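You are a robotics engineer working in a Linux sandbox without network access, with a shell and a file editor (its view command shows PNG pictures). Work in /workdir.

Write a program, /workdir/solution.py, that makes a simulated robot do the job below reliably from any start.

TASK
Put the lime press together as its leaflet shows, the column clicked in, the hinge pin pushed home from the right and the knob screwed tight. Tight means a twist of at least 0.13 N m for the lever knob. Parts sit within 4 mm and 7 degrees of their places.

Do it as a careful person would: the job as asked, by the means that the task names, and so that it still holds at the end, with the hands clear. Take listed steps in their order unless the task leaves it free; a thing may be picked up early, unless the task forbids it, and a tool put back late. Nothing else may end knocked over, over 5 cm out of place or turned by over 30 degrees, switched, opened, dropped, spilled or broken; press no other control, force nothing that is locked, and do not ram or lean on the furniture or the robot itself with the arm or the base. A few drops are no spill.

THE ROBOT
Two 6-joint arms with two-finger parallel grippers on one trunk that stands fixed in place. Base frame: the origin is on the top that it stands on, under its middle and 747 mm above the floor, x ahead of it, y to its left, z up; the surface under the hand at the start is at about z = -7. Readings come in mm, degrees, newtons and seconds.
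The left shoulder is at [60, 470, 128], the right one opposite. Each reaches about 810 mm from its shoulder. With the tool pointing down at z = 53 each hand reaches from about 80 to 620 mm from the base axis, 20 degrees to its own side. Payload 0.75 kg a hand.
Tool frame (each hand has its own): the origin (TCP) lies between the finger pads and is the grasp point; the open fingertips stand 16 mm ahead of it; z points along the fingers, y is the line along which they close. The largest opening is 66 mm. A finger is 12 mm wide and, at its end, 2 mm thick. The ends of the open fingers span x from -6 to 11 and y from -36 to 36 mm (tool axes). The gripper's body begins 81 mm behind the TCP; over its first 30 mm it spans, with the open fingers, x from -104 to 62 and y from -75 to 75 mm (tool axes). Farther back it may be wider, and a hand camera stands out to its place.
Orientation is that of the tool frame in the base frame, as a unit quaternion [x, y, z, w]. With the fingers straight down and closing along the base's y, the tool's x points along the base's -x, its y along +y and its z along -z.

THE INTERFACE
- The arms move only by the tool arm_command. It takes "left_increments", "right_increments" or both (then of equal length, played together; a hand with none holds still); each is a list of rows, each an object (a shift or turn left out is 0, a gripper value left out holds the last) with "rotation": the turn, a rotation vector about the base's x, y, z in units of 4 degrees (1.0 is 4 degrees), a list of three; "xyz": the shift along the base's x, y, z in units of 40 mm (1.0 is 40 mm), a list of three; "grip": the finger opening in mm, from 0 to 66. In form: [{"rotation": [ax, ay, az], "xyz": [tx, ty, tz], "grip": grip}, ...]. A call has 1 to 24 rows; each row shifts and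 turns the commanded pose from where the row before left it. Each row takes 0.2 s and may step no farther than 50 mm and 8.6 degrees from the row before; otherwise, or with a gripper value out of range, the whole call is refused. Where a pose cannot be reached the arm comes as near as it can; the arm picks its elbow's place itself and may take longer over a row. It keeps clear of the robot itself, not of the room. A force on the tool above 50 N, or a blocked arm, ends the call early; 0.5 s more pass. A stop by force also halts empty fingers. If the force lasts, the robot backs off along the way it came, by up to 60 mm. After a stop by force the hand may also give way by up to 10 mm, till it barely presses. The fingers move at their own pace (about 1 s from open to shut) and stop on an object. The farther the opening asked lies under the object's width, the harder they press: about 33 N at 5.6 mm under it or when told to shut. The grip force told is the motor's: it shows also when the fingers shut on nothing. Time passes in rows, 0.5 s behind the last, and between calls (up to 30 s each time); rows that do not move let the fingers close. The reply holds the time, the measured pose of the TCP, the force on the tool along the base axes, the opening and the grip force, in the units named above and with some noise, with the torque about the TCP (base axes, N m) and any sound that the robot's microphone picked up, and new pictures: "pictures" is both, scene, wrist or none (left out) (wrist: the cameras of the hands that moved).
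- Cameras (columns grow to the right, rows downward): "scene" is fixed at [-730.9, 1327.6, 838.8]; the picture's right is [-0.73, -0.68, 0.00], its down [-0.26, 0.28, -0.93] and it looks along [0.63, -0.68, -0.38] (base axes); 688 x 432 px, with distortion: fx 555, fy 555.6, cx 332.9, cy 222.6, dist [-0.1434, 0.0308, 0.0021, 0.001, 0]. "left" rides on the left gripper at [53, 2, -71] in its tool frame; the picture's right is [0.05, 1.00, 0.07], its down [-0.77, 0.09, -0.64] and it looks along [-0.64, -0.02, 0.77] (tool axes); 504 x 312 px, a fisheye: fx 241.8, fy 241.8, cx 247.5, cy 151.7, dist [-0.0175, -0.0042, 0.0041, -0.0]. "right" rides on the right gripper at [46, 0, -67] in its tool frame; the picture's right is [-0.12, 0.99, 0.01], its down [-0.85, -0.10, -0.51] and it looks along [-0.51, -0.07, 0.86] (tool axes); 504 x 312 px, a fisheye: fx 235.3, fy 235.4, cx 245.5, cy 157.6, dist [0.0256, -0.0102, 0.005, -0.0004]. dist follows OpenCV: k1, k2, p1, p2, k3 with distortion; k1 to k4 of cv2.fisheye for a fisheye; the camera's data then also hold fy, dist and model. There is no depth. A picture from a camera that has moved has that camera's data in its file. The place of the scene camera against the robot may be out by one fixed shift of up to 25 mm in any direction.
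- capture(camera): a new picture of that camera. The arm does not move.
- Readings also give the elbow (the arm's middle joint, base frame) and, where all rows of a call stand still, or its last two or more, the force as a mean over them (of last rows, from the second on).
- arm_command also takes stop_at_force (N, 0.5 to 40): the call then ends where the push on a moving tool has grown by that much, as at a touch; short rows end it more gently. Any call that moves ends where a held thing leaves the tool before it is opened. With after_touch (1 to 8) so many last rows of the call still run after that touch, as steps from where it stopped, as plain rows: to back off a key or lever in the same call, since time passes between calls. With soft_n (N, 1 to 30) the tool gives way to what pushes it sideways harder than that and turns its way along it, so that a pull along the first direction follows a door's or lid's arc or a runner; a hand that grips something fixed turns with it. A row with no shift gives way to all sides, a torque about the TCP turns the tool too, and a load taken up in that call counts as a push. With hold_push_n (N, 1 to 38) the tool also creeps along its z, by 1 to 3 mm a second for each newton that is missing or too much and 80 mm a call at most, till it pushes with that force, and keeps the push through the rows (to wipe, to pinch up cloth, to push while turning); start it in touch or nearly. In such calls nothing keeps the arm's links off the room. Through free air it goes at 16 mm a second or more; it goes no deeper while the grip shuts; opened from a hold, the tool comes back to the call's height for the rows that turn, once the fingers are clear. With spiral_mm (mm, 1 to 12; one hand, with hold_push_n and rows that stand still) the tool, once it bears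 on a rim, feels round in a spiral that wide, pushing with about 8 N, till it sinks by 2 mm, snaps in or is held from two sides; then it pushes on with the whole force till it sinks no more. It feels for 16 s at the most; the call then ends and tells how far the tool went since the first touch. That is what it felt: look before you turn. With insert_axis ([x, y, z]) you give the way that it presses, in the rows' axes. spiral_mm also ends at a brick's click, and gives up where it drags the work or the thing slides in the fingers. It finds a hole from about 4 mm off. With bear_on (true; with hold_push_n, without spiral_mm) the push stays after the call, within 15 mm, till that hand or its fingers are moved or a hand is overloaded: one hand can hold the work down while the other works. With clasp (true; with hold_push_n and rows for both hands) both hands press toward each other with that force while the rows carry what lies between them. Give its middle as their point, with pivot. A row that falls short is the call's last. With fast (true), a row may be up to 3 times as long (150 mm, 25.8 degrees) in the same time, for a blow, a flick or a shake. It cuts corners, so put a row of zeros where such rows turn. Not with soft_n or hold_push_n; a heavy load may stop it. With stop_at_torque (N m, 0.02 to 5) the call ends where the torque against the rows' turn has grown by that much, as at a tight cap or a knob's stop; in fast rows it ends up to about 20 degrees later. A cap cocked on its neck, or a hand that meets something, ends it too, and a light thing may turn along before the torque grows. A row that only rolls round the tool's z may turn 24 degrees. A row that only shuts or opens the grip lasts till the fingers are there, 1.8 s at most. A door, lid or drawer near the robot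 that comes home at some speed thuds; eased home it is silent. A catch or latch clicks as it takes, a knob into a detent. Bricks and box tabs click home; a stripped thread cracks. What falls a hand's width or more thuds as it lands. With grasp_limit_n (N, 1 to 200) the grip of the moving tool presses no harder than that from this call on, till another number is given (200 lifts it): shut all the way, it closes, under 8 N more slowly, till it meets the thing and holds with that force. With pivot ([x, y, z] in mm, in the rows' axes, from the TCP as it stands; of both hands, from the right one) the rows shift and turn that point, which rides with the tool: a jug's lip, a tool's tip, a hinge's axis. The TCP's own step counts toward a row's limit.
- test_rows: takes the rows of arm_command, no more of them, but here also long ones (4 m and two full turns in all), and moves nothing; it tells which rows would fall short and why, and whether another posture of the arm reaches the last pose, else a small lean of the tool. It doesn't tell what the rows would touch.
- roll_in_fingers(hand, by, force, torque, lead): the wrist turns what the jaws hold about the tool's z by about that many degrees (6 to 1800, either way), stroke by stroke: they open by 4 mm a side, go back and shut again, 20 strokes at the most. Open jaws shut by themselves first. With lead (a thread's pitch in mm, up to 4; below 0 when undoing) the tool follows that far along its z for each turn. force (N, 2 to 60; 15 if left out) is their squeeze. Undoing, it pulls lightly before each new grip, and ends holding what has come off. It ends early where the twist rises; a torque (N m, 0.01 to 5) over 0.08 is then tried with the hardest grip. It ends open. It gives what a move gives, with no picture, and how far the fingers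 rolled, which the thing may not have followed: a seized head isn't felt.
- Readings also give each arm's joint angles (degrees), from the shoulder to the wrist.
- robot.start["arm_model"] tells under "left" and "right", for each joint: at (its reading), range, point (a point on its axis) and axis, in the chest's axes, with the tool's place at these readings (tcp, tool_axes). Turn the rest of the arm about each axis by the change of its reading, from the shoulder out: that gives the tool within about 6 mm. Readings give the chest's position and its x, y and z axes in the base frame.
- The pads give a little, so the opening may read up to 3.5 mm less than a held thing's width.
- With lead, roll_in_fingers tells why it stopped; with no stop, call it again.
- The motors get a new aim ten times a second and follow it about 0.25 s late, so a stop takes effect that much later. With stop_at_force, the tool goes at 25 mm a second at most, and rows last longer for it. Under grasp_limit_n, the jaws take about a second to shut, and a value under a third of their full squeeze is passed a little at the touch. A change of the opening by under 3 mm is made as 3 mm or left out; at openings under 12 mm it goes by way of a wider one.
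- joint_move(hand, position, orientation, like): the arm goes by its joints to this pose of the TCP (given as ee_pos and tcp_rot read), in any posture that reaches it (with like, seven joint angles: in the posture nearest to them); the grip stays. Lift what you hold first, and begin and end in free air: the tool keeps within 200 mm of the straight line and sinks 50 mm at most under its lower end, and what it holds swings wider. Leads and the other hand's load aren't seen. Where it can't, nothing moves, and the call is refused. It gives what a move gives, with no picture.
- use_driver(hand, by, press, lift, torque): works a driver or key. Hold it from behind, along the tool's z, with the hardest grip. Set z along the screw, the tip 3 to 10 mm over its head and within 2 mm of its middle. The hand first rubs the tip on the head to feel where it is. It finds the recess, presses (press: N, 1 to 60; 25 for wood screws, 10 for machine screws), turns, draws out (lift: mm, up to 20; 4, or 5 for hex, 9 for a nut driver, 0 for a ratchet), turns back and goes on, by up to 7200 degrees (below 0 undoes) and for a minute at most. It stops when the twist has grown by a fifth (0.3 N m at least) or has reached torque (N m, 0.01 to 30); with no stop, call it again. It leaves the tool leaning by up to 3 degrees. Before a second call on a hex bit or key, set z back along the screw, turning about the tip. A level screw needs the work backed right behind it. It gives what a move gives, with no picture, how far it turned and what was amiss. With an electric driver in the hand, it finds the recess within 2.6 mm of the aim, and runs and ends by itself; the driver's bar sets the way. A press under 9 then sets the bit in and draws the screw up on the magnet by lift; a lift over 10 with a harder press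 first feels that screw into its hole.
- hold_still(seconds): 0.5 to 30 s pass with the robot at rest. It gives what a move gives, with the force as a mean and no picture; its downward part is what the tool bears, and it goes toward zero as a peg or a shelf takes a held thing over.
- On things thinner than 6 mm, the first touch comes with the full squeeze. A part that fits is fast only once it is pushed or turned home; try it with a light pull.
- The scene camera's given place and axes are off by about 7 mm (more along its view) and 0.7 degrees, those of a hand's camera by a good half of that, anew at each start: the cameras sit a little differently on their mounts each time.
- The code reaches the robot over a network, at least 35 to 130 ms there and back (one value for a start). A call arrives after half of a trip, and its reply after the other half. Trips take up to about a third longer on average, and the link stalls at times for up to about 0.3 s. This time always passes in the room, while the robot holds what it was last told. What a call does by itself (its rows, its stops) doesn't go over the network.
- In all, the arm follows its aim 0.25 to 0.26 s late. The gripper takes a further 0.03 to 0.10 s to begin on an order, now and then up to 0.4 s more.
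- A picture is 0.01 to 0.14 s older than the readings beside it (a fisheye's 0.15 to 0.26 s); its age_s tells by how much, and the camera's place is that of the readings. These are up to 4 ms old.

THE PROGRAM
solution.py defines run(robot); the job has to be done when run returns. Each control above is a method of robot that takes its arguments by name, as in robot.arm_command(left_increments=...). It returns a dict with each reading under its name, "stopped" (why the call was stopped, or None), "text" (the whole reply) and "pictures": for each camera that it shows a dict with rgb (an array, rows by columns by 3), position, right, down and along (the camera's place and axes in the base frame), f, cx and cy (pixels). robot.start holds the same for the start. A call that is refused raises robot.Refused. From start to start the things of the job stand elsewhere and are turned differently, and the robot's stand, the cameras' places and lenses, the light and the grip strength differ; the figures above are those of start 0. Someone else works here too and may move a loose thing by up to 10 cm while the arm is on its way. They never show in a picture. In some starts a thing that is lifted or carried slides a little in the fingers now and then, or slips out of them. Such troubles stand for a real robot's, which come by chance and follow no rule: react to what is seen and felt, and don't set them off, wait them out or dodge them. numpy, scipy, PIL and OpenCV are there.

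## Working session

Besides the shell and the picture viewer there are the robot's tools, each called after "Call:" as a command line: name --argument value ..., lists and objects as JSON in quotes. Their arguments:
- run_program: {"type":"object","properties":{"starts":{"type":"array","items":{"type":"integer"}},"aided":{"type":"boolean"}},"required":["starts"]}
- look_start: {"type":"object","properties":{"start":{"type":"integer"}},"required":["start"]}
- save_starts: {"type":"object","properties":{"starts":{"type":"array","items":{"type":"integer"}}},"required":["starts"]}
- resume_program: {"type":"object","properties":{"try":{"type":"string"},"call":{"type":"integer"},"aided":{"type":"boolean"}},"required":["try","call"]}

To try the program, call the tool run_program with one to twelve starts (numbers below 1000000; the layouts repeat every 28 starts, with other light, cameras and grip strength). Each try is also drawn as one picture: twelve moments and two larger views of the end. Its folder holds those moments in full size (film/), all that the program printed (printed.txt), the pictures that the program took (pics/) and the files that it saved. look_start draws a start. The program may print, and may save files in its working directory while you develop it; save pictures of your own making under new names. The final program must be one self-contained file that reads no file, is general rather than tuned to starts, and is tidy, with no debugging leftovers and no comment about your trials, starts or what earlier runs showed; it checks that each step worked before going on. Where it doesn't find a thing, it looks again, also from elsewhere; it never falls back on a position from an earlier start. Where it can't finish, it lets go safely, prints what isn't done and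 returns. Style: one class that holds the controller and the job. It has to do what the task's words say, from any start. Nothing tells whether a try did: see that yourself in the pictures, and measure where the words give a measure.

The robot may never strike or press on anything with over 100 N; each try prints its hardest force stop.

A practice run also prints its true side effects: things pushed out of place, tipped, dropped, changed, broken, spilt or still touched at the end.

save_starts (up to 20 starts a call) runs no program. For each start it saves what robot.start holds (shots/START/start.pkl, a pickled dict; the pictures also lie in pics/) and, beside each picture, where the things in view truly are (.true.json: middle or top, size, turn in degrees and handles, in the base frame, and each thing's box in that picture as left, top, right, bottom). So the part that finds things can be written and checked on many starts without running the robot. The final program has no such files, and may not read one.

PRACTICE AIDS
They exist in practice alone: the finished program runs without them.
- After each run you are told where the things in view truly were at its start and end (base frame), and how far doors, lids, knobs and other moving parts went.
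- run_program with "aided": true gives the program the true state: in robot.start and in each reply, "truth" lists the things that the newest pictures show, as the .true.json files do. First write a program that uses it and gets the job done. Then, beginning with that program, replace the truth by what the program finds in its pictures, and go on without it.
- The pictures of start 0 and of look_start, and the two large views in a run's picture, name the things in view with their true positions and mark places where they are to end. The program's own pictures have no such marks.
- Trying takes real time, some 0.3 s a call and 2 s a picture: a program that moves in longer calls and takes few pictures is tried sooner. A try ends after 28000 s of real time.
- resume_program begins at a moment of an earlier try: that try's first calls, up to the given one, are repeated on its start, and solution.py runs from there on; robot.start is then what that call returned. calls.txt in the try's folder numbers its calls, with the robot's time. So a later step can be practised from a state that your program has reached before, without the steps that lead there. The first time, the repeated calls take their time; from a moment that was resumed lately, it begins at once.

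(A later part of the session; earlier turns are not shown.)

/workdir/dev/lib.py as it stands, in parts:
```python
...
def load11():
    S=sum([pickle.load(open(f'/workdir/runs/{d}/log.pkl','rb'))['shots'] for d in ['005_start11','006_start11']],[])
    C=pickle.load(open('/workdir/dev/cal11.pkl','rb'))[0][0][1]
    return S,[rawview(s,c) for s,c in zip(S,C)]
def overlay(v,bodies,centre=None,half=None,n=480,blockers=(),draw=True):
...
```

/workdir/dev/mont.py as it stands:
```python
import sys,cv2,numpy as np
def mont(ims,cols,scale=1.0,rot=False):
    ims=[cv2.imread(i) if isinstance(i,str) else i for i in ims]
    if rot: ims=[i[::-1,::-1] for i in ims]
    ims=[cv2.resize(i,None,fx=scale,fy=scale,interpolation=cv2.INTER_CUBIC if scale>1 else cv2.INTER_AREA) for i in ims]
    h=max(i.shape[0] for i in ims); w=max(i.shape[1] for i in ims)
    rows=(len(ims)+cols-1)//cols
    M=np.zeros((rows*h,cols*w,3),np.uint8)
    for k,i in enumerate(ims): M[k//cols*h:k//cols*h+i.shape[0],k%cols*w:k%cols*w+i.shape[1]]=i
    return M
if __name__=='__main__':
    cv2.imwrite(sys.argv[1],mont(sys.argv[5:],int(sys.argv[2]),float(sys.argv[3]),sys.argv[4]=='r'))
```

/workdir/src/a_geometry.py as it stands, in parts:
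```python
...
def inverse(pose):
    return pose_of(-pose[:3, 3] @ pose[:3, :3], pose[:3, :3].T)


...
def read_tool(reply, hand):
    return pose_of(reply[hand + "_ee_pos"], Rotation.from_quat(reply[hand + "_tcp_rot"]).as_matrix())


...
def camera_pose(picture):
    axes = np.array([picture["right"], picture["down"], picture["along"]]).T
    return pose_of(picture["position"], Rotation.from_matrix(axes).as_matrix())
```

```bash
cd /workdir && cat dev/lib.py dev/kin.py dev/dims.py dev/t1.py dev/t3.py solution.py
```

```text
import pickle,sys,glob,time,os
sys.path.insert(0,'/workdir/dev')
for _f in sorted(glob.glob('/workdir/src/*.py')): exec(compile(open(_f).read(),_f,'exec'))
from mont import mont
np.set_printoptions(precision=2,suppress=True,linewidth=200)
NAMES={'lime press base':'base','steel juice cup':'cup','funnel holder':'holder','press funnel':'funnel','strainer cone':'cone','return spring':'spring','press head':'head','press lever':'lever','hinge pin':'pin','press column':'column','lever knob':'knob','press parts rack':'rack'}
def rawview(s,pose):
    p=s['pic'];img=channels(p['rgb'])
    dark=(cv2.GaussianBlur(p['rgb'].max(2),(0,0),2)<62).astype(np.uint8)&(img[...,1]<img[...,0]*1.2+3);dark=cv2.morphologyEx(dark,cv2.MORPH_OPEN,np.ones((5,5)));n,lab,st,_=cv2.connectedComponentsWithStats(dark)
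    bad=np.isin(lab,[i for i in range(1,n) if st[i,4]>3000]);bad[[0,-1]]=1;bad[:,[0,-1]]=1
    return Record(hand=s['cam'],lens=lens_of(p),pose=pose,image=img,rgb=p['rgb'],clear=1-cv2.dilate(bad.astype(np.uint8),np.ones((9,9))),grain=5.,tag=s['tag'])
def load11():
    S=sum([pickle.load(open(f'/workdir/runs/{d}/log.pkl','rb'))['shots'] for d in ['005_start11','006_start11']],[])
    C=pickle.load(open('/workdir/dev/cal11.pkl','rb'))[0][0][1]
    return S,[rawview(s,c) for s,c in zip(S,C)]
def overlay(v,bodies,centre=None,half=None,n=480,blockers=(),draw=True):
    if centre is None: x0=y0=0;k=n/504;size=(n,int(312*k))
    else:
        c=project(v,np.array(centre,float));h=half*v.lens.focal[0]/norm(centre-v.pose[:3,3]);x0,y0=c-h;k=n/(2*h);size=(n,n)
    im=cv2.warpAffine(np.ascontiguousarray(v.rgb[...,::-1]),np.array([[k,0,-k*x0],[0,k,-k*y0]]),size,flags=cv2.INTER_CUBIC)
    for i,b in enumerate(bodies if draw else []):
        e=visible_edges(v,b,[*bodies,*blockers])
        for s in (e.spots-[x0,y0])*k: cv2.circle(im,(int(s[0]*16),int(s[1]*16)),14,[(255,0,255),(0,0,255),(255,255,0),(0,255,255),(255,80,0)][i%5],-1,cv2.LINE_AA,4)
    return np.ascontiguousarray(im[::-1,::-1])
def plane(v,F,xr,yr,k=6,grid=10):
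    x=np.arange(xr[0],xr[1],1/k);y=np.arange(yr[1],yr[0],-1/k);W=apply(F,np.stack(np.broadcast_arrays(x[None],y[:,None],0),-1))
    im=sample(np.ascontiguousarray(v.rgb[...,::-1]),project(v,W),cv2.INTER_CUBIC)
    for gx in range(int(np.ceil(xr[0]/grid))*grid,xr[1],grid):
        cv2.putText(im,str(gx),(int((gx-xr[0])*k)-6,10),0,.35,(255,255,255))
        for gy in range(int(np.ceil(yr[0]/grid))*grid,yr[1],grid):
            cv2.drawMarker(im,(int((gx-xr[0])*k),int((yr[1]-gy)*k)),(255,0,255),0,4)
            cv2.putText(im,str(gy),(0,int((yr[1]-gy)*k)+3),0,.35,(255,255,255))
    return im
import json
def from_pics(d,start):
    st=pickle.load(open(f'/workdir/shots/{start}/start.pkl','rb'));S=[]
    for f in sorted(glob.glob(d+'/pics/*.json'))[3:]:
        p=json.load(open(f));h=f.split('_')[-1][:-5]
        if h not in HANDS: continue
        p['rgb']=cv2.imread(f[:-4]+'png')[...,::-1].copy();m=inverse(read_tool(st,h))@camera_pose(st['pictures'][h])
        S.append(dict(cam=h,pic=p,tag='',mount=m,q=joints_for(h,camera_pose(p)@inverse(m),-3)))
    return S
import numpy as np, pickle, time
from scipy.spatial.transform import Rotation as Rot
DOWN=np.diag([-1.,1,-1])
def Rz(a):
    c,s=np.cos(np.radians(a)),np.sin(np.radians(a)); return np.array([[c,-s,0],[s,c,0],[0,0,1.]])
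def Ry(a):
    c,s=np.cos(np.radians(a)),np.sin(np.radians(a)); return np.array([[c,0,s],[0,1.,0],[-s,0,c]])
def Rx(a):
    c,s=np.cos(np.radians(a)),np.sin(np.radians(a)); return np.array([[1.,0,0],[0,c,-s],[0,s,c]])
SH={'left':np.array([60,470,128.]),'right':np.array([60,-470,128.])}
SIGN={'left':np.array([-1,1,1,-1,1,-1.]),'right':np.ones(6)}
LO=np.array([-175,-104,2,-175,-105,-175.]);HI=np.array([175,70,178,175,126,175.])
UP=np.array([59.55,0,300]);FORE=300.;HAND=199.74
def fk(h,q,full=False):
    R1=Rz(q[0]);R2=R1@Ry(q[1]);e=SH[h]+R2@UP;R3=R2@Ry(q[2]);w=e+R3[:,2]*FORE
    R4=R3@Rz(q[3]);R5=R4@Ry(q[4]);R=R5@Rz(q[5]);p=w+R[:,2]*HAND
    if full: return p,R,np.array([SH[h],SH[h],e,w,w,w]),np.array([R1[:,2],R2[:,1],R3[:,1],R4[:,2],R5[:,1],R[:,2]])
    return p,R
def ik(h,p,R,like=None):
    w=p-R[:,2]*HAND-SH[h];a=np.degrees(np.arctan2(w[1],w[0]));r=np.hypot(*w[:2]);d=np.hypot(r,w[2]);L=np.linalg.norm(UP)
    if d>L+FORE-1e-6: return None
    off=np.degrees(np.arctan2(UP[0],UP[2]))
    q1=np.degrees(np.arctan2(r,w[2])-np.arccos((L*L+d*d-FORE**2)/(2*L*d)))-off
    q2=180-np.degrees(np.arccos((L*L+FORE**2-d*d)/(2*L*FORE)))+off
    M=(Rz(a)@Ry(q1+q2)).T@R
    b=np.degrees(np.arccos(np.clip(M[2,2],-1,1)));c=np.degrees(np.arctan2(M[1,2],M[0,2]));e=np.degrees(np.arctan2(M[2,1],-M[2,0]))
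    wrap=lambda x:(x+180)%360-180
    S=[np.array([a,q1,q2,c,b,e]),np.array([a,q1,q2,wrap(c+180),-b,wrap(e+180)])]
    S=[q for q in S if (q>LO).all() and (q<HI).all()]
    if like is None: S=[q for q in S if q[4]>0]
    if not S: return None
    return S[0] if like is None else min(S,key=lambda q:np.abs(q-like).sum())
def joints(r,h): return np.delete(np.array(r[h+'_joint angles'],float),2)*SIGN[h]
def pose(r,h): return np.array(r[h+'_ee_pos'],float),Rot.from_quat(r[h+'_tcp_rot']).as_matrix()
def jac(h,q):
    p,R,P,A=fk(h,q,True); return np.vstack([np.radians(np.cross(A,p-P).T),A.T])
def fine(r,h):
    q=joints(r,h);p,R=pose(r,h);p0,R0=fk(h,q);J=jac(h,q)
    e=np.r_[p-p0,Rot.from_matrix(R@R0.T).as_rotvec(degrees=True)];w=np.r_[[1/.1]*3,[1/.05]*3]
    return q+np.linalg.lstsq(np.vstack([J*w[:,None],np.eye(6)/.04]),np.r_[e*w,np.zeros(6)],rcond=None)[0]
class C:
    def __init__(s,robot):
        s.r=robot; s.last=robot.start; s.log=[]; s.shots=[]
        s.q={h:fine(s.last,h) for h in SH}; s.mount={}
        for h in SH:
            pic=robot.start['pictures'].get(h) or robot.capture(camera=h)['pictures'][h]; p,R=pose(s.last,h)
            s.mount[h]=(R.T@(pic['position']-p),R.T@np.array([pic['right'],pic['down'],pic['along']]).T)
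    def rows(s,h,qs):
        rows=[];p0,R0=fk(h,s.q[h])
        for q in qs:
            p,R=fk(h,q);rows.append(dict(xyz=list((p-p0)/40),rotation=list(Rot.from_matrix(R@R0.T).as_rotvec(degrees=True)/4)));p0,R0=p,R
        s.q[h]=np.array(qs[-1]);return rows
    def send(s,h,rows,**kw):
        while rows:
            s.last=s.r.arm_command(**{h+'_increments':rows[:24]},**kw); rows=rows[24:]
            s.log.append((h,s.q[h].copy(),{k:v for k,v in s.last.items() if k!='pictures'}))
            if s.last['stopped']: print('STOP',s.last['stopped']);break
    def goq(s,h,q,hold=0,**kw):
        q0=s.q[h]
        for n in range(1,200):
            qs=[q0+(q-q0)*k/n for k in range(n+1)];P=[fk(h,x) for x in qs]
            if all(np.linalg.norm(a[0]-b[0])<45 and Rot.from_matrix(a[1]@b[1].T).magnitude()<np.radians(8.4) for a,b in zip(P,P[1:])):break
        s.send(h,s.rows(h,qs[1:])+[{}]*hold,**kw)
    def line(s,h,p,R,step=40,hold=0,**kw):
        p0,R0=fk(h,s.q[h]);d=np.array(p,float)-p0;rv=Rot.from_matrix(R@R0.T).as_rotvec()
        n=int(max(1,np.ceil(np.linalg.norm(d)/step),np.ceil(np.degrees(np.linalg.norm(rv))/8)));qs=[];q=s.q[h]
        for k in range(1,n+1):
            q=ik(h,p0+d*k/n,Rot.from_rotvec(rv*k/n).as_matrix()@R0,q);qs.append(q)
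        s.send(h,s.rows(h,qs)+[{}]*hold,**kw)
    def snap(s,c,tag=''):
        r=s.r.capture(camera=c); s.shots.append(dict(cam=c,tag=tag,pic=r['pictures'][c],read={k:v for k,v in s.last.items() if k!='pictures'},cmd=s.q.get(c),truth=r.get('truth'),n=len(s.log))); return r
    def view(s,h,target,az,tilt,dist,roll=0,inward=24):
        R=Rz(az)@Ry(-tilt)@DOWN@Rz(roll); d=R@np.array([-np.sin(np.radians(inward)),0,np.cos(np.radians(inward))])
        return np.array(target)-d*dist-R@s.mount[h][0],R
    def save(s): pickle.dump(dict(log=s.log,shots=s.shots,start=s.r.start),open('log.pkl','wb'))
HP=np.array([[x,y,z] for z,xs,ys in [(16,(-6,11),(-36,36)),(-20,(-30,15),(-50,50)),(-50,(-70,20),(-70,70)),(-81,(-104,0,62),(-75,0,75)),(-110,(-104,0,80),(-75,0,75)),(-200,(-40,40),(-40,40))] for x in xs for y in ys],float)
def clear(p,R,things,zt):
    P=p+HP@R.T; c=P[:,2].min()-zt
    for t in things:
        L=(P-t['centre'])@Rz(t['yaw']-90*('leaflet' not in t['name'])); d=np.maximum(np.abs(L)-np.array(t['size'])/2,0); c=min(c,np.linalg.norm(d,axis=1).min())
    return c
from lib import *
def dimfit(views,bodies,P,blurs=(4,2,1,1,.8),wobble=(1,.2),fixed=(),blockers=(),sig=2.):
    keys=[k for k in P if k not in fixed];P0=np.array([P[k] for k in keys])+1.3e-3
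    views=[Record(**{**vars(v),'about':v.pose,'spread':np.repeat(wobble,3)}) for v in views]
    free=[b for b in bodies if b.spread is not None]+views;starts=[i.pose for i in free];slot={id(i):slice(6*k,6*k+6) for k,i in enumerate(free)};n=6*len(free)
    prior=np.r_[np.concatenate([i.spread for i in free]),[sig]*len(keys)]**-2.;state=np.zeros(len(prior))
    for blur in blurs:
      for rep in range(3):
        P.update(zip(keys,P0+state[n:]))
        for b in bodies:
            b.shape=b.make(Record(**P))
            if rep==0 or len(b.dp[0])!=len(b.shape.marks["point"]):
                b.dp=[]
                for k in keys:
                    q=b.make(Record(**{**P,k:P[k]+1e-5})).marks["point"]
                    b.dp.append((q-b.shape.marks["point"])*1e5 if q.shape==b.shape.marks["point"].shape else 0*b.shape.marks["point"])
                b.dp=np.array(b.dp)
        found=[]
        for v in views:
            found+=gather_edges([v],[b for b in bodies if getattr(b,'only',None) in(None,getattr(v,'group',None))],blockers,2+2.5*blur)
        H=np.diag(prior);g=-prior*state
        for e in found:
            w,sl,miss,sure=pull_of(e,blur*.8);idx=np.r_[slot[id(e.view)],n:len(state)];rows=np.c_[-twist_rows(w,sl,e.view.about),dot(e.body.dp[:,e.keep]@e.body.pose[:3,:3].T,sl).T]
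            if e.body.spread is not None: idx=np.r_[idx,slot[id(e.body)]];rows=np.c_[rows,twist_rows(w,sl,e.body.about)]
            W=rows.T*e.weight*sure;H[np.ix_(idx,idx)]+=W@rows;g[idx]+=W@miss
        state+=np.linalg.solve(H,g)
        for i,s in zip(free,starts): i.pose=i.about@from_six(state[slot[id(i)]])@inverse(i.about)@s
    sd=np.sqrt(np.diag(np.linalg.inv(H)))[n:];print(' '.join(f'{k}={P[k]:.2f}'+('?' if s>.4 else '') for k,s in zip(keys,sd)),'support',round(sum(e.weight@pull_of(e,.6)[3] for e in found)/sum(e.weight.sum() for e in found),2))
    return views
def mk(f,pose,spread=(8,8,.01,.01,.01,4),s=1.):
    b=Record(make=lambda p:shape_of(f(p),s),pose=pose,spread=np.array(spread) if spread else None,about=shift(*pose[:3,3]),hand=None);return b
from dims import *
G=dict(bevel=1.2,tone=GREEN)
base=lambda p:[pierced(outline(p.x0,p.x1,-p.y,p.y,0,[p.r]*4),p.t,np.array([p.cx,0,p.cr]),p.t-2.5,**G),sleeve((p.ox,p.oy),(p.ix,p.iy),p.t,p.h,**G)]
holder=lambda p:[sleeve((p.ox,p.oy),(p.ix,p.iy),0,p.h,**G),block(p.ox-1,p.cx-p.ro+3,-p.w,p.w,0,p.nh,**G),moved(shift(p.cx),lathe([(p.ro,0),(p.ro,p.rh),(p.ri,p.rh),(p.ri,0),(p.ro,0)],**G))]
head=lambda p:[sleeve((p.ox,p.oy),(p.ix,p.iy),0,p.h,**G),block(p.ox-1,p.x1,-p.w,p.w,p.a0,p.a1,**G),moved(shift(p.cx),lathe([(0,0),(p.r0,0),(p.r1,5),(p.r2,10),(p.r3,15),(p.r4,19),(p.r5,22),(9,25),(0,26)]))]
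cup=lambda p:[lathe([(0,0),(p.r0,0),(p.r1,p.h),(p.r2,p.h),(p.r3,p.f),(0,p.f)])]
funnel=lambda p:[lathe([(2.5,0),(p.r0,0),(p.r0,p.z0),(p.r1,p.z1),(p.r1,p.z2),(p.r2,p.z2),(p.r2,p.h),(p.r3,p.h),(p.r3,p.z3),(p.r4,p.z4),(p.r4,p.z5),(p.r6,p.z6),(2.5,0)])]
cone=lambda p:[lathe([(0,0),(p.r0,0),(p.r0,p.t),(p.r1,p.t),(p.r2,10),(p.r3,17),(p.r4,23),(p.r5,28),(p.r6,32),(0,p.h)])]
spring=lambda p:[lathe([(p.r0,0),(p.r0,p.h),(p.r1,p.h),(p.r1,0),(p.r0,0)],bevel=1)]
knob=lambda p:[lathe([(0,0),(p.r0,0),(p.r1,4),(p.r2,9),(p.r3,14),(p.r4,19),(p.r5,24),(11,p.z6),(6,p.z7),(0,29.5)],tone=BLACK)]
pin=lambda p:[moved(shift(z=9)@turn('y',90),s) for s in [lathe([(0,-p.l),(p.r,-p.l),(p.r,0),(0,0)],24,tone=BLACK),lathe([(0,0),(p.s,0),(p.s,p.z1),(p.t,p.z2),(0,p.z2)],16)]]
column=lambda p:[moved(turn('x',90),pierced(outline(-p.x,p.x,0,p.h,-p.y,[p.r,p.r,0,0]),p.y,np.array([0,p.hz,p.hr])))]
S,V=load11();zt=-2.3;ims=[]
def fr(c,yaw,dx): return shift(c[0]+3,c[1]-4,zt)@turn('z',yaw-90)@shift(dx)
tg=lambda t:[v for v in V if v.tag==t]
R=(8,8,.01,.01,.01,.01)
for f,pose,spread,P,vs,c,half,bl in [
 (base,shift(442.3,-41,zt)@turn('z',-170.2),(8,8,1,.3,.3,4),dict(x0=-30,x1=130,y=55,r=14,t=14.5,cx=75,cr=27.3,ox=20.5,oy=17.5,ix=10.3,iy=7.4,h=86),tg('lime press base')+tg('g')[:40:2],(50,0,30),100,2),
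 (holder,shift(418.3,-239.1,zt)@turn('z',-31.3),(8,8,1,.01,.01,4),dict(ox=18,oy=15,ix=10.5,iy=7.5,h=26,w=9,nh=10,cx=75,ro=34,ri=25,rh=10),tg('funnel holder'),None,0,2),
 (head,shift(336.4,-411.1,zt)@turn('z',-31.3),(8,8,1,.01,.01,4),dict(ox=18,oy=15,ix=10.5,iy=7.5,h=32,x1=84,w=9,a0=25,a1=32,cx=75,r0=28,r1=27.7,r2=26,r3=23.6,r4=20,r5=15),tg('press head'),(45,0,10),70,2),
 (cup,fr((293,-190),0,0),R,dict(r0=25,r1=25.5,h=50,r2=23.5,r3=23.5,f=2),tg('steel juice cup'),(0,0,25),45,4),
 (funnel,fr((196,153),0,0),(8,8,2,.01,.01,.01),dict(r0=4.5,z0=6,r1=24,z1=18,z2=25,r2=29.5,h=38,r3=27.5,z3=28,r4=22,z4=27,z5=20,r6=2.5,z6=7),tg('press funnel'),(0,0,20),40,4),
 (cone,fr((145,-266),0,0),R,dict(r0=26,t=1.5,r1=18.5,r2=18,r3=17,r4=14.5,r5=10.5,r6=6,h=35.5),tg('strainer cone'),(0,0,15),35,4),
 (spring,fr((306,-319),0,0),R,dict(r0=15.5,r1=13,h=44),tg('return spring'),(0,0,22),35,4),
 (knob,fr((220,-84),0,0),R,dict(r0=9,r1=12,r2=15,r3=16,r4=16,r5=14,z6=27,z7=29),tg('lever knob'),(0,0,15),25,4),
 (pin,fr((382,103),29-90,-9)@shift(z=10),(8,8,1,.01,.01,4),dict(l=14,r=9,s=2.5,z1=27,t=1,z2=32),tg('hinge pin')[1:],(9,0,9),30,4),
 (column,fr((487,186),90,0)@shift(z=10),(8,8,.01,1,1,4),dict(x=10,y=7,h=166,r=9.9,hz=155,hr=3.2),tg('press column')[1:],(0,0,150),25,6)]:
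    b=mk(f,pose,spread);vs=dimfit(vs,[b],P,blurs=(bl,bl,2,1,1,.8),wobble=(.5,.1),sig=1);print(to_six(b.pose))
    if c: ims+=[overlay(v,[b],apply(b.pose,c),half,380) for v in ([vs[3]] if f in(base,head) else [vs[1],vs[len(vs)//2]]+[vs[-3],vs[0]]*(f is funnel)+[vs[2]]*(f is column))]
cv2.imwrite('/tmp/a.png',mont(ims,5))
from dims import *
V=pickle.load(open('v26.pkl','rb'));G=dict(bevel=1.2,tone=GREEN);X=turn('x',90)
def lever(p):
    roof=lambda y:np.array([(p.rx0,28,y),(p.rx1,28,y),(p.rx1,p.rz1,y),(p.rm,p.rz,y),(p.rx0,p.rz0,y)])
    return [moved(X,pierced(outline(p.x0,p.x1,p.z0,p.z1,y0,[4]*4),y1,(0,p.hz,p.hr),tone=GREEN)) for y0,y1 in((-p.yo,-p.yi),(p.yi,p.yo))]+[moved(X,capped([roof(-p.yi),roof(p.yi)],tone=GREEN)),
      block(p.rx1,p.e,-p.w,p.w,p.b0,p.b1,**G),block(p.f0,p.f1,-p.fw,p.fw,0,p.b0,**G),moved(shift(p.sx),lathe([(0,p.b1),(p.sr,p.b1),(p.sr,p.sh),(0,p.sh)],16))]
P=dict(x0=-12,x1=23,z0=8,z1=33,yo=11.5,yi=7.6,hz=21,hr=3.3,rx0=-13,rx1=14,rz1=36,rm=-2,rz=40,rz0=35,e=158,w=7,b0=24,b1=36,f0=70,f1=86,fw=6,sx=149,sr=4,sh=49)
b=mk(lever,shift(331,-45,-8)@turn('z',21)@shift(-68),(8,8,3,.5,.5,4),1.025);vs=dimfit(V[:12],[b],P,blurs=(6,4,3,2,1,1,.8),wobble=(2,.3),sig=1.5);print(to_six(b.pose))
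ims=[overlay(vs[i],[b],apply(b.pose,c),h,380) for i,c,h in[(2,(10,0,20),40),(4,(20,0,20),50),(6,(10,0,20),40),(7,(10,0,20),40),(11,(110,0,20),60)]]
S,W=load11()
def rack(p): return [block(-p.x,p.x,-p.y,p.y,0,p.t),pierced(outline(p.a0,p.a1,p.a2,p.a3,p.t),p.a4,(p.hx,p.hy,p.hr)),block(p.b0,p.b1,p.b2,p.b3,p.t,p.b4),block(p.c0,p.c1,p.c2,p.c3,p.t,p.c4),block(p.d0,p.d1,p.d2,p.d3,p.t,p.d4),moved(shift(p.kx,p.ky,p.t)@X,pierced(outline(-10,10,0,p.kh,-7,[9.9,9.9,0,0]),7,(0,156,3.2)))]
P=dict(x=105,y=75,t=10,a0=27,a1=94,a2=-72,a3=-4,a4=40,hx=60,hy=-38,hr=25,b0=-90,b1=-50,b2=-58,b3=-22,b4=38,c0=-94,c1=-58,c2=27,c3=63,c4=18,d0=-19,d1=-2,d2=-30,d3=-23,d4=20,kx=-70,ky=-40,kh=166)
b=mk(rack,shift(421,140,-2.3)@turn('z',180),(8,8,2,.3,.3,4));vs=dimfit([v for v in W if v.tag=='g'][::2],[b],P,blurs=(3,2,1,1,.8),wobble=(.5,.1));print(to_six(b.pose))
ims+=[overlay(vs[i],[b],apply(b.pose,(0,0,30)),120,380) for i in (4,)]
tool=forward('right',joints_for('right',shift(300,-100,260)@DOWN)+[0,.3,-.3,0,-1.2,-2.5])
for v in V[17:]: v.rgb=(255*(v.rgb/255.)**.6).astype(np.uint8)
ims+=[plane(V[17],tool@turn('x',-90),(-115,75),(-25,165),2,20),plane(V[18],tool@turn('x',-90)@shift(z=35),(-48,47),(-25,70),4),plane(V[21],tool@turn('x',-90),(-95,95),(-25,165),2,20),plane(V[22],tool@turn('x',-90),(-10,85),(-25,70),4)]
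cv2.imwrite('/tmp/a.png',mont(ims,5))
import sys; sys.path.insert(0,'/workdir/dev')
from kin import *
def run(robot):
    c=C(robot); T=robot.start['truth']; D={t['name']:t for t in T}; zt=D['lime press base']['foot_top_z'][0]
    for h in SH:
        sg=1 if h=='right' else -1
        c.goq(h,np.array([sg*10,-20,90,0,90,0.]))
    lv=np.array(D['press lever']['centre']);f=Rz(D['press lever']['yaw']-90)[:,0];col=np.array(D['press column']['centre'])
    for name,tc,h in [('lever',lv-70*f,'right'),('lever',lv-70*f,'left'),('lever',lv+50*f,'right'),('rack',col+[-60,20,-70],'left')]:
        az0=np.degrees(np.arctan2(*(tc-SH[h])[1::-1]));n=0
        for az,tilt,roll in [(0,-20,0),(0,0,90),(0,20,0),(0,50,0),(-45,45,0),(-80,35,0),(45,50,0),(70,45,0)]:
            for dist in range(220 if name=='rack' else 110,280,10):
                p,R=c.view(h,tc,az0+az,tilt,dist,roll)
                if clear(p,R,T,zt)>28 and np.linalg.norm(p-R[:,2]*60-col-[0,0,70])>110 and np.linalg.norm(p-R[:,2]*160-col-[0,0,70])>110: break
            else: continue
            q=ik(h,p,R)
            if q is None or q[4]<15: continue
            qu=ik(h,p+[0,0,150]-(tc-SH[h])*[.08,.08,0],R)
            if qu is None or qu[4]<15: continue
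            c.goq(h,qu);c.goq(h,q,hold=2);c.snap(h,name);c.goq(h,qu);n+=1
        print(name,n)
        c.goq(h,np.array([az0,-20,90,0,90,0.]))
    P=np.array([300,-100,260.])
    for g in (66,20):
      for yaw in (0,45,90,135,180) if g==66 else (180,90,0):
        c.goq('right',ik('right',P,Rz(yaw)@DOWN));c.send('right',[dict(grip=g)])
        for dz,dist in ((60,260),(20,170)):
            c.goq('left',ik('left',*c.view('left',P+[0,0,dz],-90,66,dist)),hold=2);c.snap('left','grip')
    c.goq('right',np.array([10,-20,90,0,90,0.]))
    for p in [(300,200,300),(250,300,300),(350,100,330)]:
        c.goq('left',ik('left',np.array(p,float),Rz(-150)@Ry(-50)@DOWN),hold=2);c.snap('left','mast')
    c.save()
```

View /workdir/start0/pics/000_scene.png

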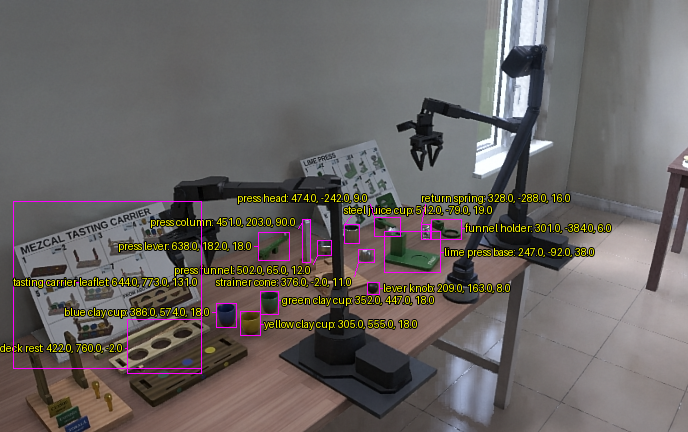

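```bash
cd /workdir/dev && cat > t4.py <<'E'
from lib import *
S,V=load11()
from collections import Counter
print(Counter((v.tag,v.hand) for v in V))
g=[v for v in V if v.tag=='g']
cv2.imwrite('/tmp/a.png',mont([overlay(v,[],n=504) for v in g[:36:4]],3))
print(json.dumps(json.load(open('/workdir/shots/11/pics/000_scene.true.json')))[:3000] if os.path.exists('/workdir/shots/11/pics/000_scene.true.json') else os.listdir('/workdir/shots/11'))
E
python3 t4.py; ls /workdir/shots/11 /workdir/shots/11/pics
```

```text
Counter({('g', 'right'): 40, ('g', 'left'): 40, ('press head', 'right'): 9, ('return spring', 'right'): 9, ('steel juice cup', 'right'): 9, ('strainer cone', 'right'): 9, ('press funnel', 'left'): 9, ('funnel holder', 'right'): 8, ('lever knob', 'right'): 8, ('lime press base', 'right'): 7, ('hinge pin', 'left'): 6, ('press column', 'left'): 6, ('h0', 'right'): 6, ('h1', 'right'): 6, ('h2', 'right'): 6, ('h3', 'right'): 6, ('h4', 'right'): 6, ('h5', 'right'): 6, ('f', 'left'): 4, ('f', 'right'): 4, ('press lever', 'right'): 2, ('h', 'right'): 1})
{"time_s": 0.0, "things": [{"name": "lime press base", "centre": [389.0, -45.0, 41.0], "size": [110.0, 160.0, 86.0], "yaw": -79.0, "tilt": 0, "foot_top_z": [-2.0, 84.0], "box": [244, 182, 341, 246]}, {"name": "steel juice cup", "centre": [293.0, -190.0, 23.0], "size": [51.0, 51.0, 50.0], "yaw": -162.0, "tilt": 0, "foot_top_z": [-2.0, 48.0], "box": [258, 237, 291, 280]}, {"name": "funnel holder", "centre": [457.0, -256.0, 11.0], "size": [68.0, 127.0, 26.0], "yaw": 59.0, "tilt": 0, "foot_top_z": [-2.0, 24.0], "box": [345, 250, 423, 278]}, {"name": "press funnel", "centre": [196.0, 153.0, 17.0], "size": [59.0, 59.0, 38.0], "yaw": 29.0, "tilt": 0, "foot_top_z": [-2.0, 36.0], "box": [150, 197, 181, 220]}, {"name": "strainer cone",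 "centre": [145.0, -266.0, 15.0], "size": [52.0, 52.0, 36.0], "yaw": -95.0, "tilt": 0, "foot_top_z": [-2.0, 33.0], "box": [195, 293, 215, 326]}, {"name": "return spring", "centre": [306.0, -319.0, 20.0], "size": [31.0, 31.0, 44.0], "yaw": 159.0, "tilt": 0, "foot_top_z": [-2.0, 42.0], "box": [307, 273, 330, 311]}, {"name": "press head", "centre": [375.0, -429.0, 14.0], "size": [56.0, 121.0, 32.0], "yaw": 59.0, "tilt": 0, "foot_top_z": [-2.0, 30.0], "box": [358, 302, 451, 343]}, {"name": "press lever", "centre": [523.0, -79.0, 22.0], "size": [23.0, 171.0, 49.0], "yaw": 1.0, "tilt": 0, "foot_top_z": [-2.0, 47.0], "box": [336, 197, 391, 230]}, {"name": "hinge pin", "centre": [439.0, 142.0, 17.0], "size": [46.0, 18.0, 18.0], "yaw": 28.0, "tilt": 0, "foot_top_z": [8.0, 26.0], "box": [271, 189, 288, 198]}, {"name": "press column", "centre": [487.0, 185.0, 91.0], "size": [14.0, 20.0, 166.0], "yaw": 90.0, "tilt": 0, "foot_top_z": [8.0, 174.0], "box": [284, 119, 295, 180]}, {"name": "lever knob", "centre": [220.0, -84.0, 12.0], "size": [32.0, 32.0, 30.0], "yaw": 132.0, "tilt": 0, "foot_top_z": [-2.0, 27.0], "box": [201, 241, 221, 261]}, {"name": "blue clay cup", "centre": [441.0, 467.0, 25.0], "size": [55.0, 55.0, 55.0], "yaw": -77.0, "tilt": 0, "foot_top_z": [-2.0, 53.0], "box": [222, 148, 242, 172]}, {"name": "green clay cup", "centre": [307.0, 441.0, 25.0], "size": [55.0, 55.0, 55.0], "yaw": -119.0, "tilt": 0, "foot_top_z": [-2.0, 53.0], "box": [174, 155, 196, 180]}, {"name": "yellow clay cup", "centre": [257.0, 530.0, 25.0], "size": [55.0, 55.0, 55.0], "yaw": -116.0, "tilt": 0, "foot_top_z": [-2.0, 53.0], "box": [147, 151, 169, 175]}, {"name": "deck rest", "centre": [422.0, 696.0, 4.0], "size": [210.0, 83.0, 12.0], "yaw": -76.0, "tilt": 0, "foot_top_z": [-2.0, 10.0], "box": [175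, 144, 223, 163]}, {"name": "tasting carrier leaflet", "centre": [649.0, 712.0, 139.0], "size": [448.0, 205.0, 283.0], "yaw": -90.0, "tilt": 0, "foot_top_z": [-2.0, 280.0], "box": [219, 54, 330, 164]}]}
/workdir/shots/11:
pics
start.pkl

/workdir/shots/11/pics:
000_left.json
000_left.png
000_left.true.json
000_right.json
000_right.png
000_right.true.json
000_scene.json
000_scene.png
000_scene.true.json
```

View /tmp/a.png

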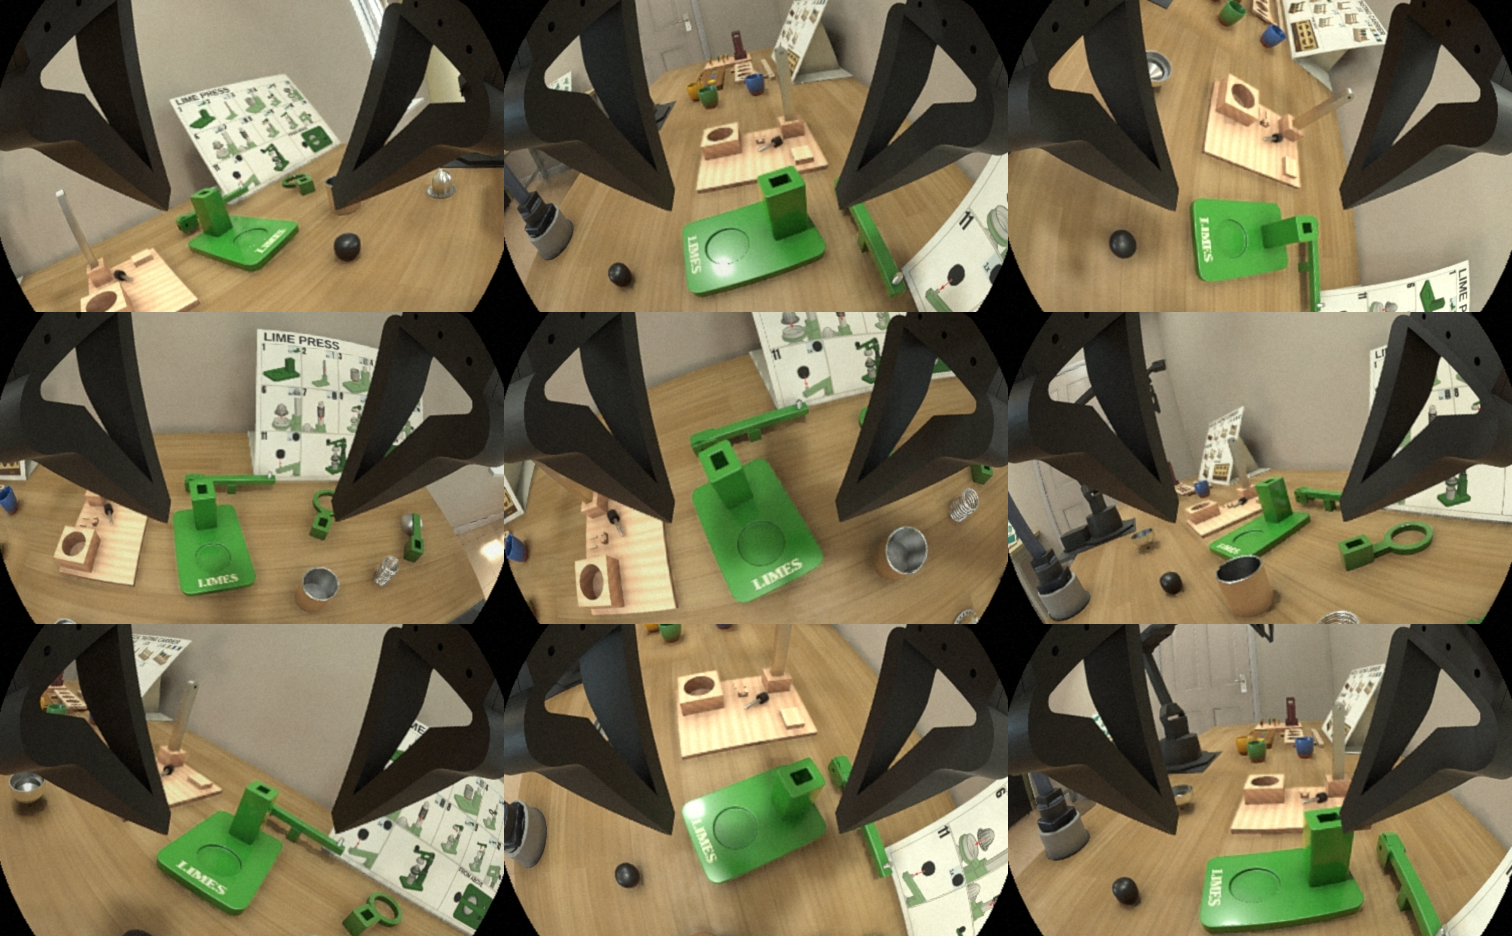

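```bash
cd /workdir/dev && cat > t4.py <<'E'
from lib import *
S,V=load11()
f=[(s,v) for s,v in zip(S,V) if v.tag=='f']
for s,v in f: print(v.hand,s['read'][v.hand+'_opening'])
g=[v for v in V[:88] if v.tag=='g' and v.hand=='right']
mx=np.percentile(np.array([v.rgb for v in g]),70,axis=0)
im=(255*(mx/255)**.5).astype(np.uint8)[...,::-1]
cv2.imwrite('/tmp/a.png',np.vstack([cv2.resize(im,None,fx=3,fy=3,interpolation=cv2.INTER_CUBIC),np.hstack([(255*(v.rgb/255)**.5).astype(np.uint8)[...,::-1] for s,v in f if v.hand=='right'][:3])]))
for k in range(0,28,3):
    st=pickle.load(open(f'/workdir/shots/{k}/start.pkl','rb'))
    for h in HANDS:
        m=inverse(read_tool(st,h))@camera_pose(st['pictures'][h]);print(k,h,m[:3,3],m[:3,2],st[h+'_opening'],st['pictures'][h]['f'],end=' | ')
    print()
E
python3 t4.py
```

```text
left 50.2
right 50.2
left 30.0
right 30.0
left 14.9
right 14.9
left 0.0
right 0.0Traceback (most recent call last):
  File "/workdir/dev/t4.py", line 6, in <module>
    mx=np.percentile(np.array([v.rgb for v in g]),70,axis=0)
    return _quantile_unchecked(
        a, q, axis, out, overwrite_input, method, keepdims, weights)
    return _ureduce(a,
                    func=_quantile_ureduce_func,
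    ...<5 lines>...
                    overwrite_input=overwrite_input,
                    method=method)
    r = func(a, **kwargs)
    result = _quantile(arr,
                       quantiles=q,
    ...<2 lines>...
                       out=out,
                       weights=wgt)
    slices_having_nans = np.isnan(arr[-1, ...])
                                  ~~~^^^^^^^^^
IndexError: index -1 is out of bounds for axis 0 with size 0
```

View /tmp/a.png

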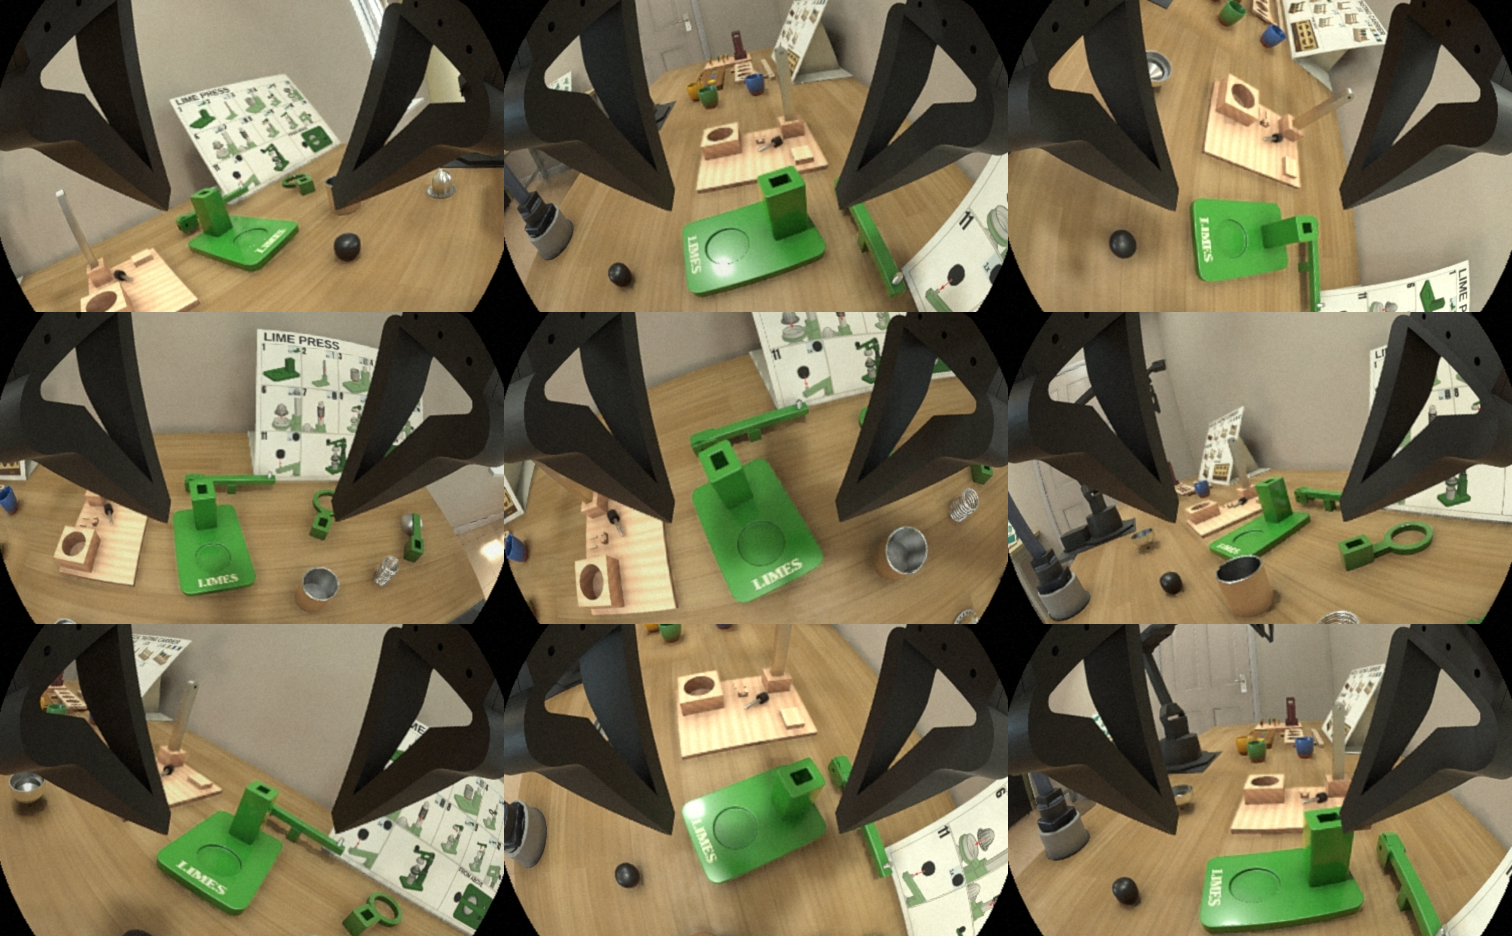

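```bash
cd /workdir/dev && sed -i 's/V\[:88\]/V/' t4.py && python3 t4.py
```

```text
left 50.2
right 50.2
left 30.0
right 30.0
left 14.9
right 14.9
left 0.0
right 0.0
0 left [ 53.51   0.91 -70.95] [-0.64 -0.02  0.77] 66.0 241.8 | 0 right [ 46.17  -1.02 -66.93] [-0.5  -0.07  0.86] 66.0 235.3 | 
3 left [ 45.97  -5.36 -69.07] [-0.6  -0.02  0.8 ] 65.9 249.5 | 3 right [ 51.37   7.9  -66.64] [-0.55 -0.02  0.84] 65.9 247.0 | 
6 left [ 52.6   -9.93 -67.55] [-0.59  0.07  0.81] 66.0 244.1 | 6 right [ 50.53  -0.63 -66.39] [-0.56 -0.09  0.83] 66.0 229.8 | 
9 left [ 53.78  -3.65 -73.14] [-0.57  0.05  0.82] 66.0 232.8 | 9 right [ 51.39  -2.52 -68.98] [-0.56 -0.04  0.83] 66.0 244.7 | 
12 left [ 50.85  -5.5  -72.5 ] [-0.58  0.01  0.81] 66.0 243.5 | 12 right [ 47.72   1.21 -72.54] [-0.53  0.02  0.85] 66.0 231.2 | 
15 left [ 49.14   0.48 -73.51] [-0.59 -0.01  0.81] 66.0 236.3 | 15 right [ 44.76   8.23 -69.15] [-0.53 -0.05  0.84] 66.0 260.2 | 
18 left [ 52.19  -9.09 -70.24] [-0.58  0.06  0.82] 65.9 245.2 | 18 right [ 55.67  -1.82 -72.22] [-0.59 -0.07  0.81] 65.9 237.1 | 
21 left [ 47.84  -8.22 -68.74] [-0.5   0.09  0.86] 65.9 257.8 | 21 right [ 49.17   2.97 -68.45] [-0.5  -0.06  0.86] 65.9 259.9 | 
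24 left [ 55.55  -5.   -73.41] [-0.58  0.01  0.81] 66.0 239.0 | 24 right [ 48.85   5.66 -72.97] [-0.58 -0.01  0.82] 66.0 256.9 | 
27 left [ 50.09   0.76 -68.  ] [-0.6   0.04  0.8 ] 66.0 258.5 | 27 right [ 47.96   3.47 -68.07] [-0.52 -0.1   0.85] 66.0 244.1 | 
```

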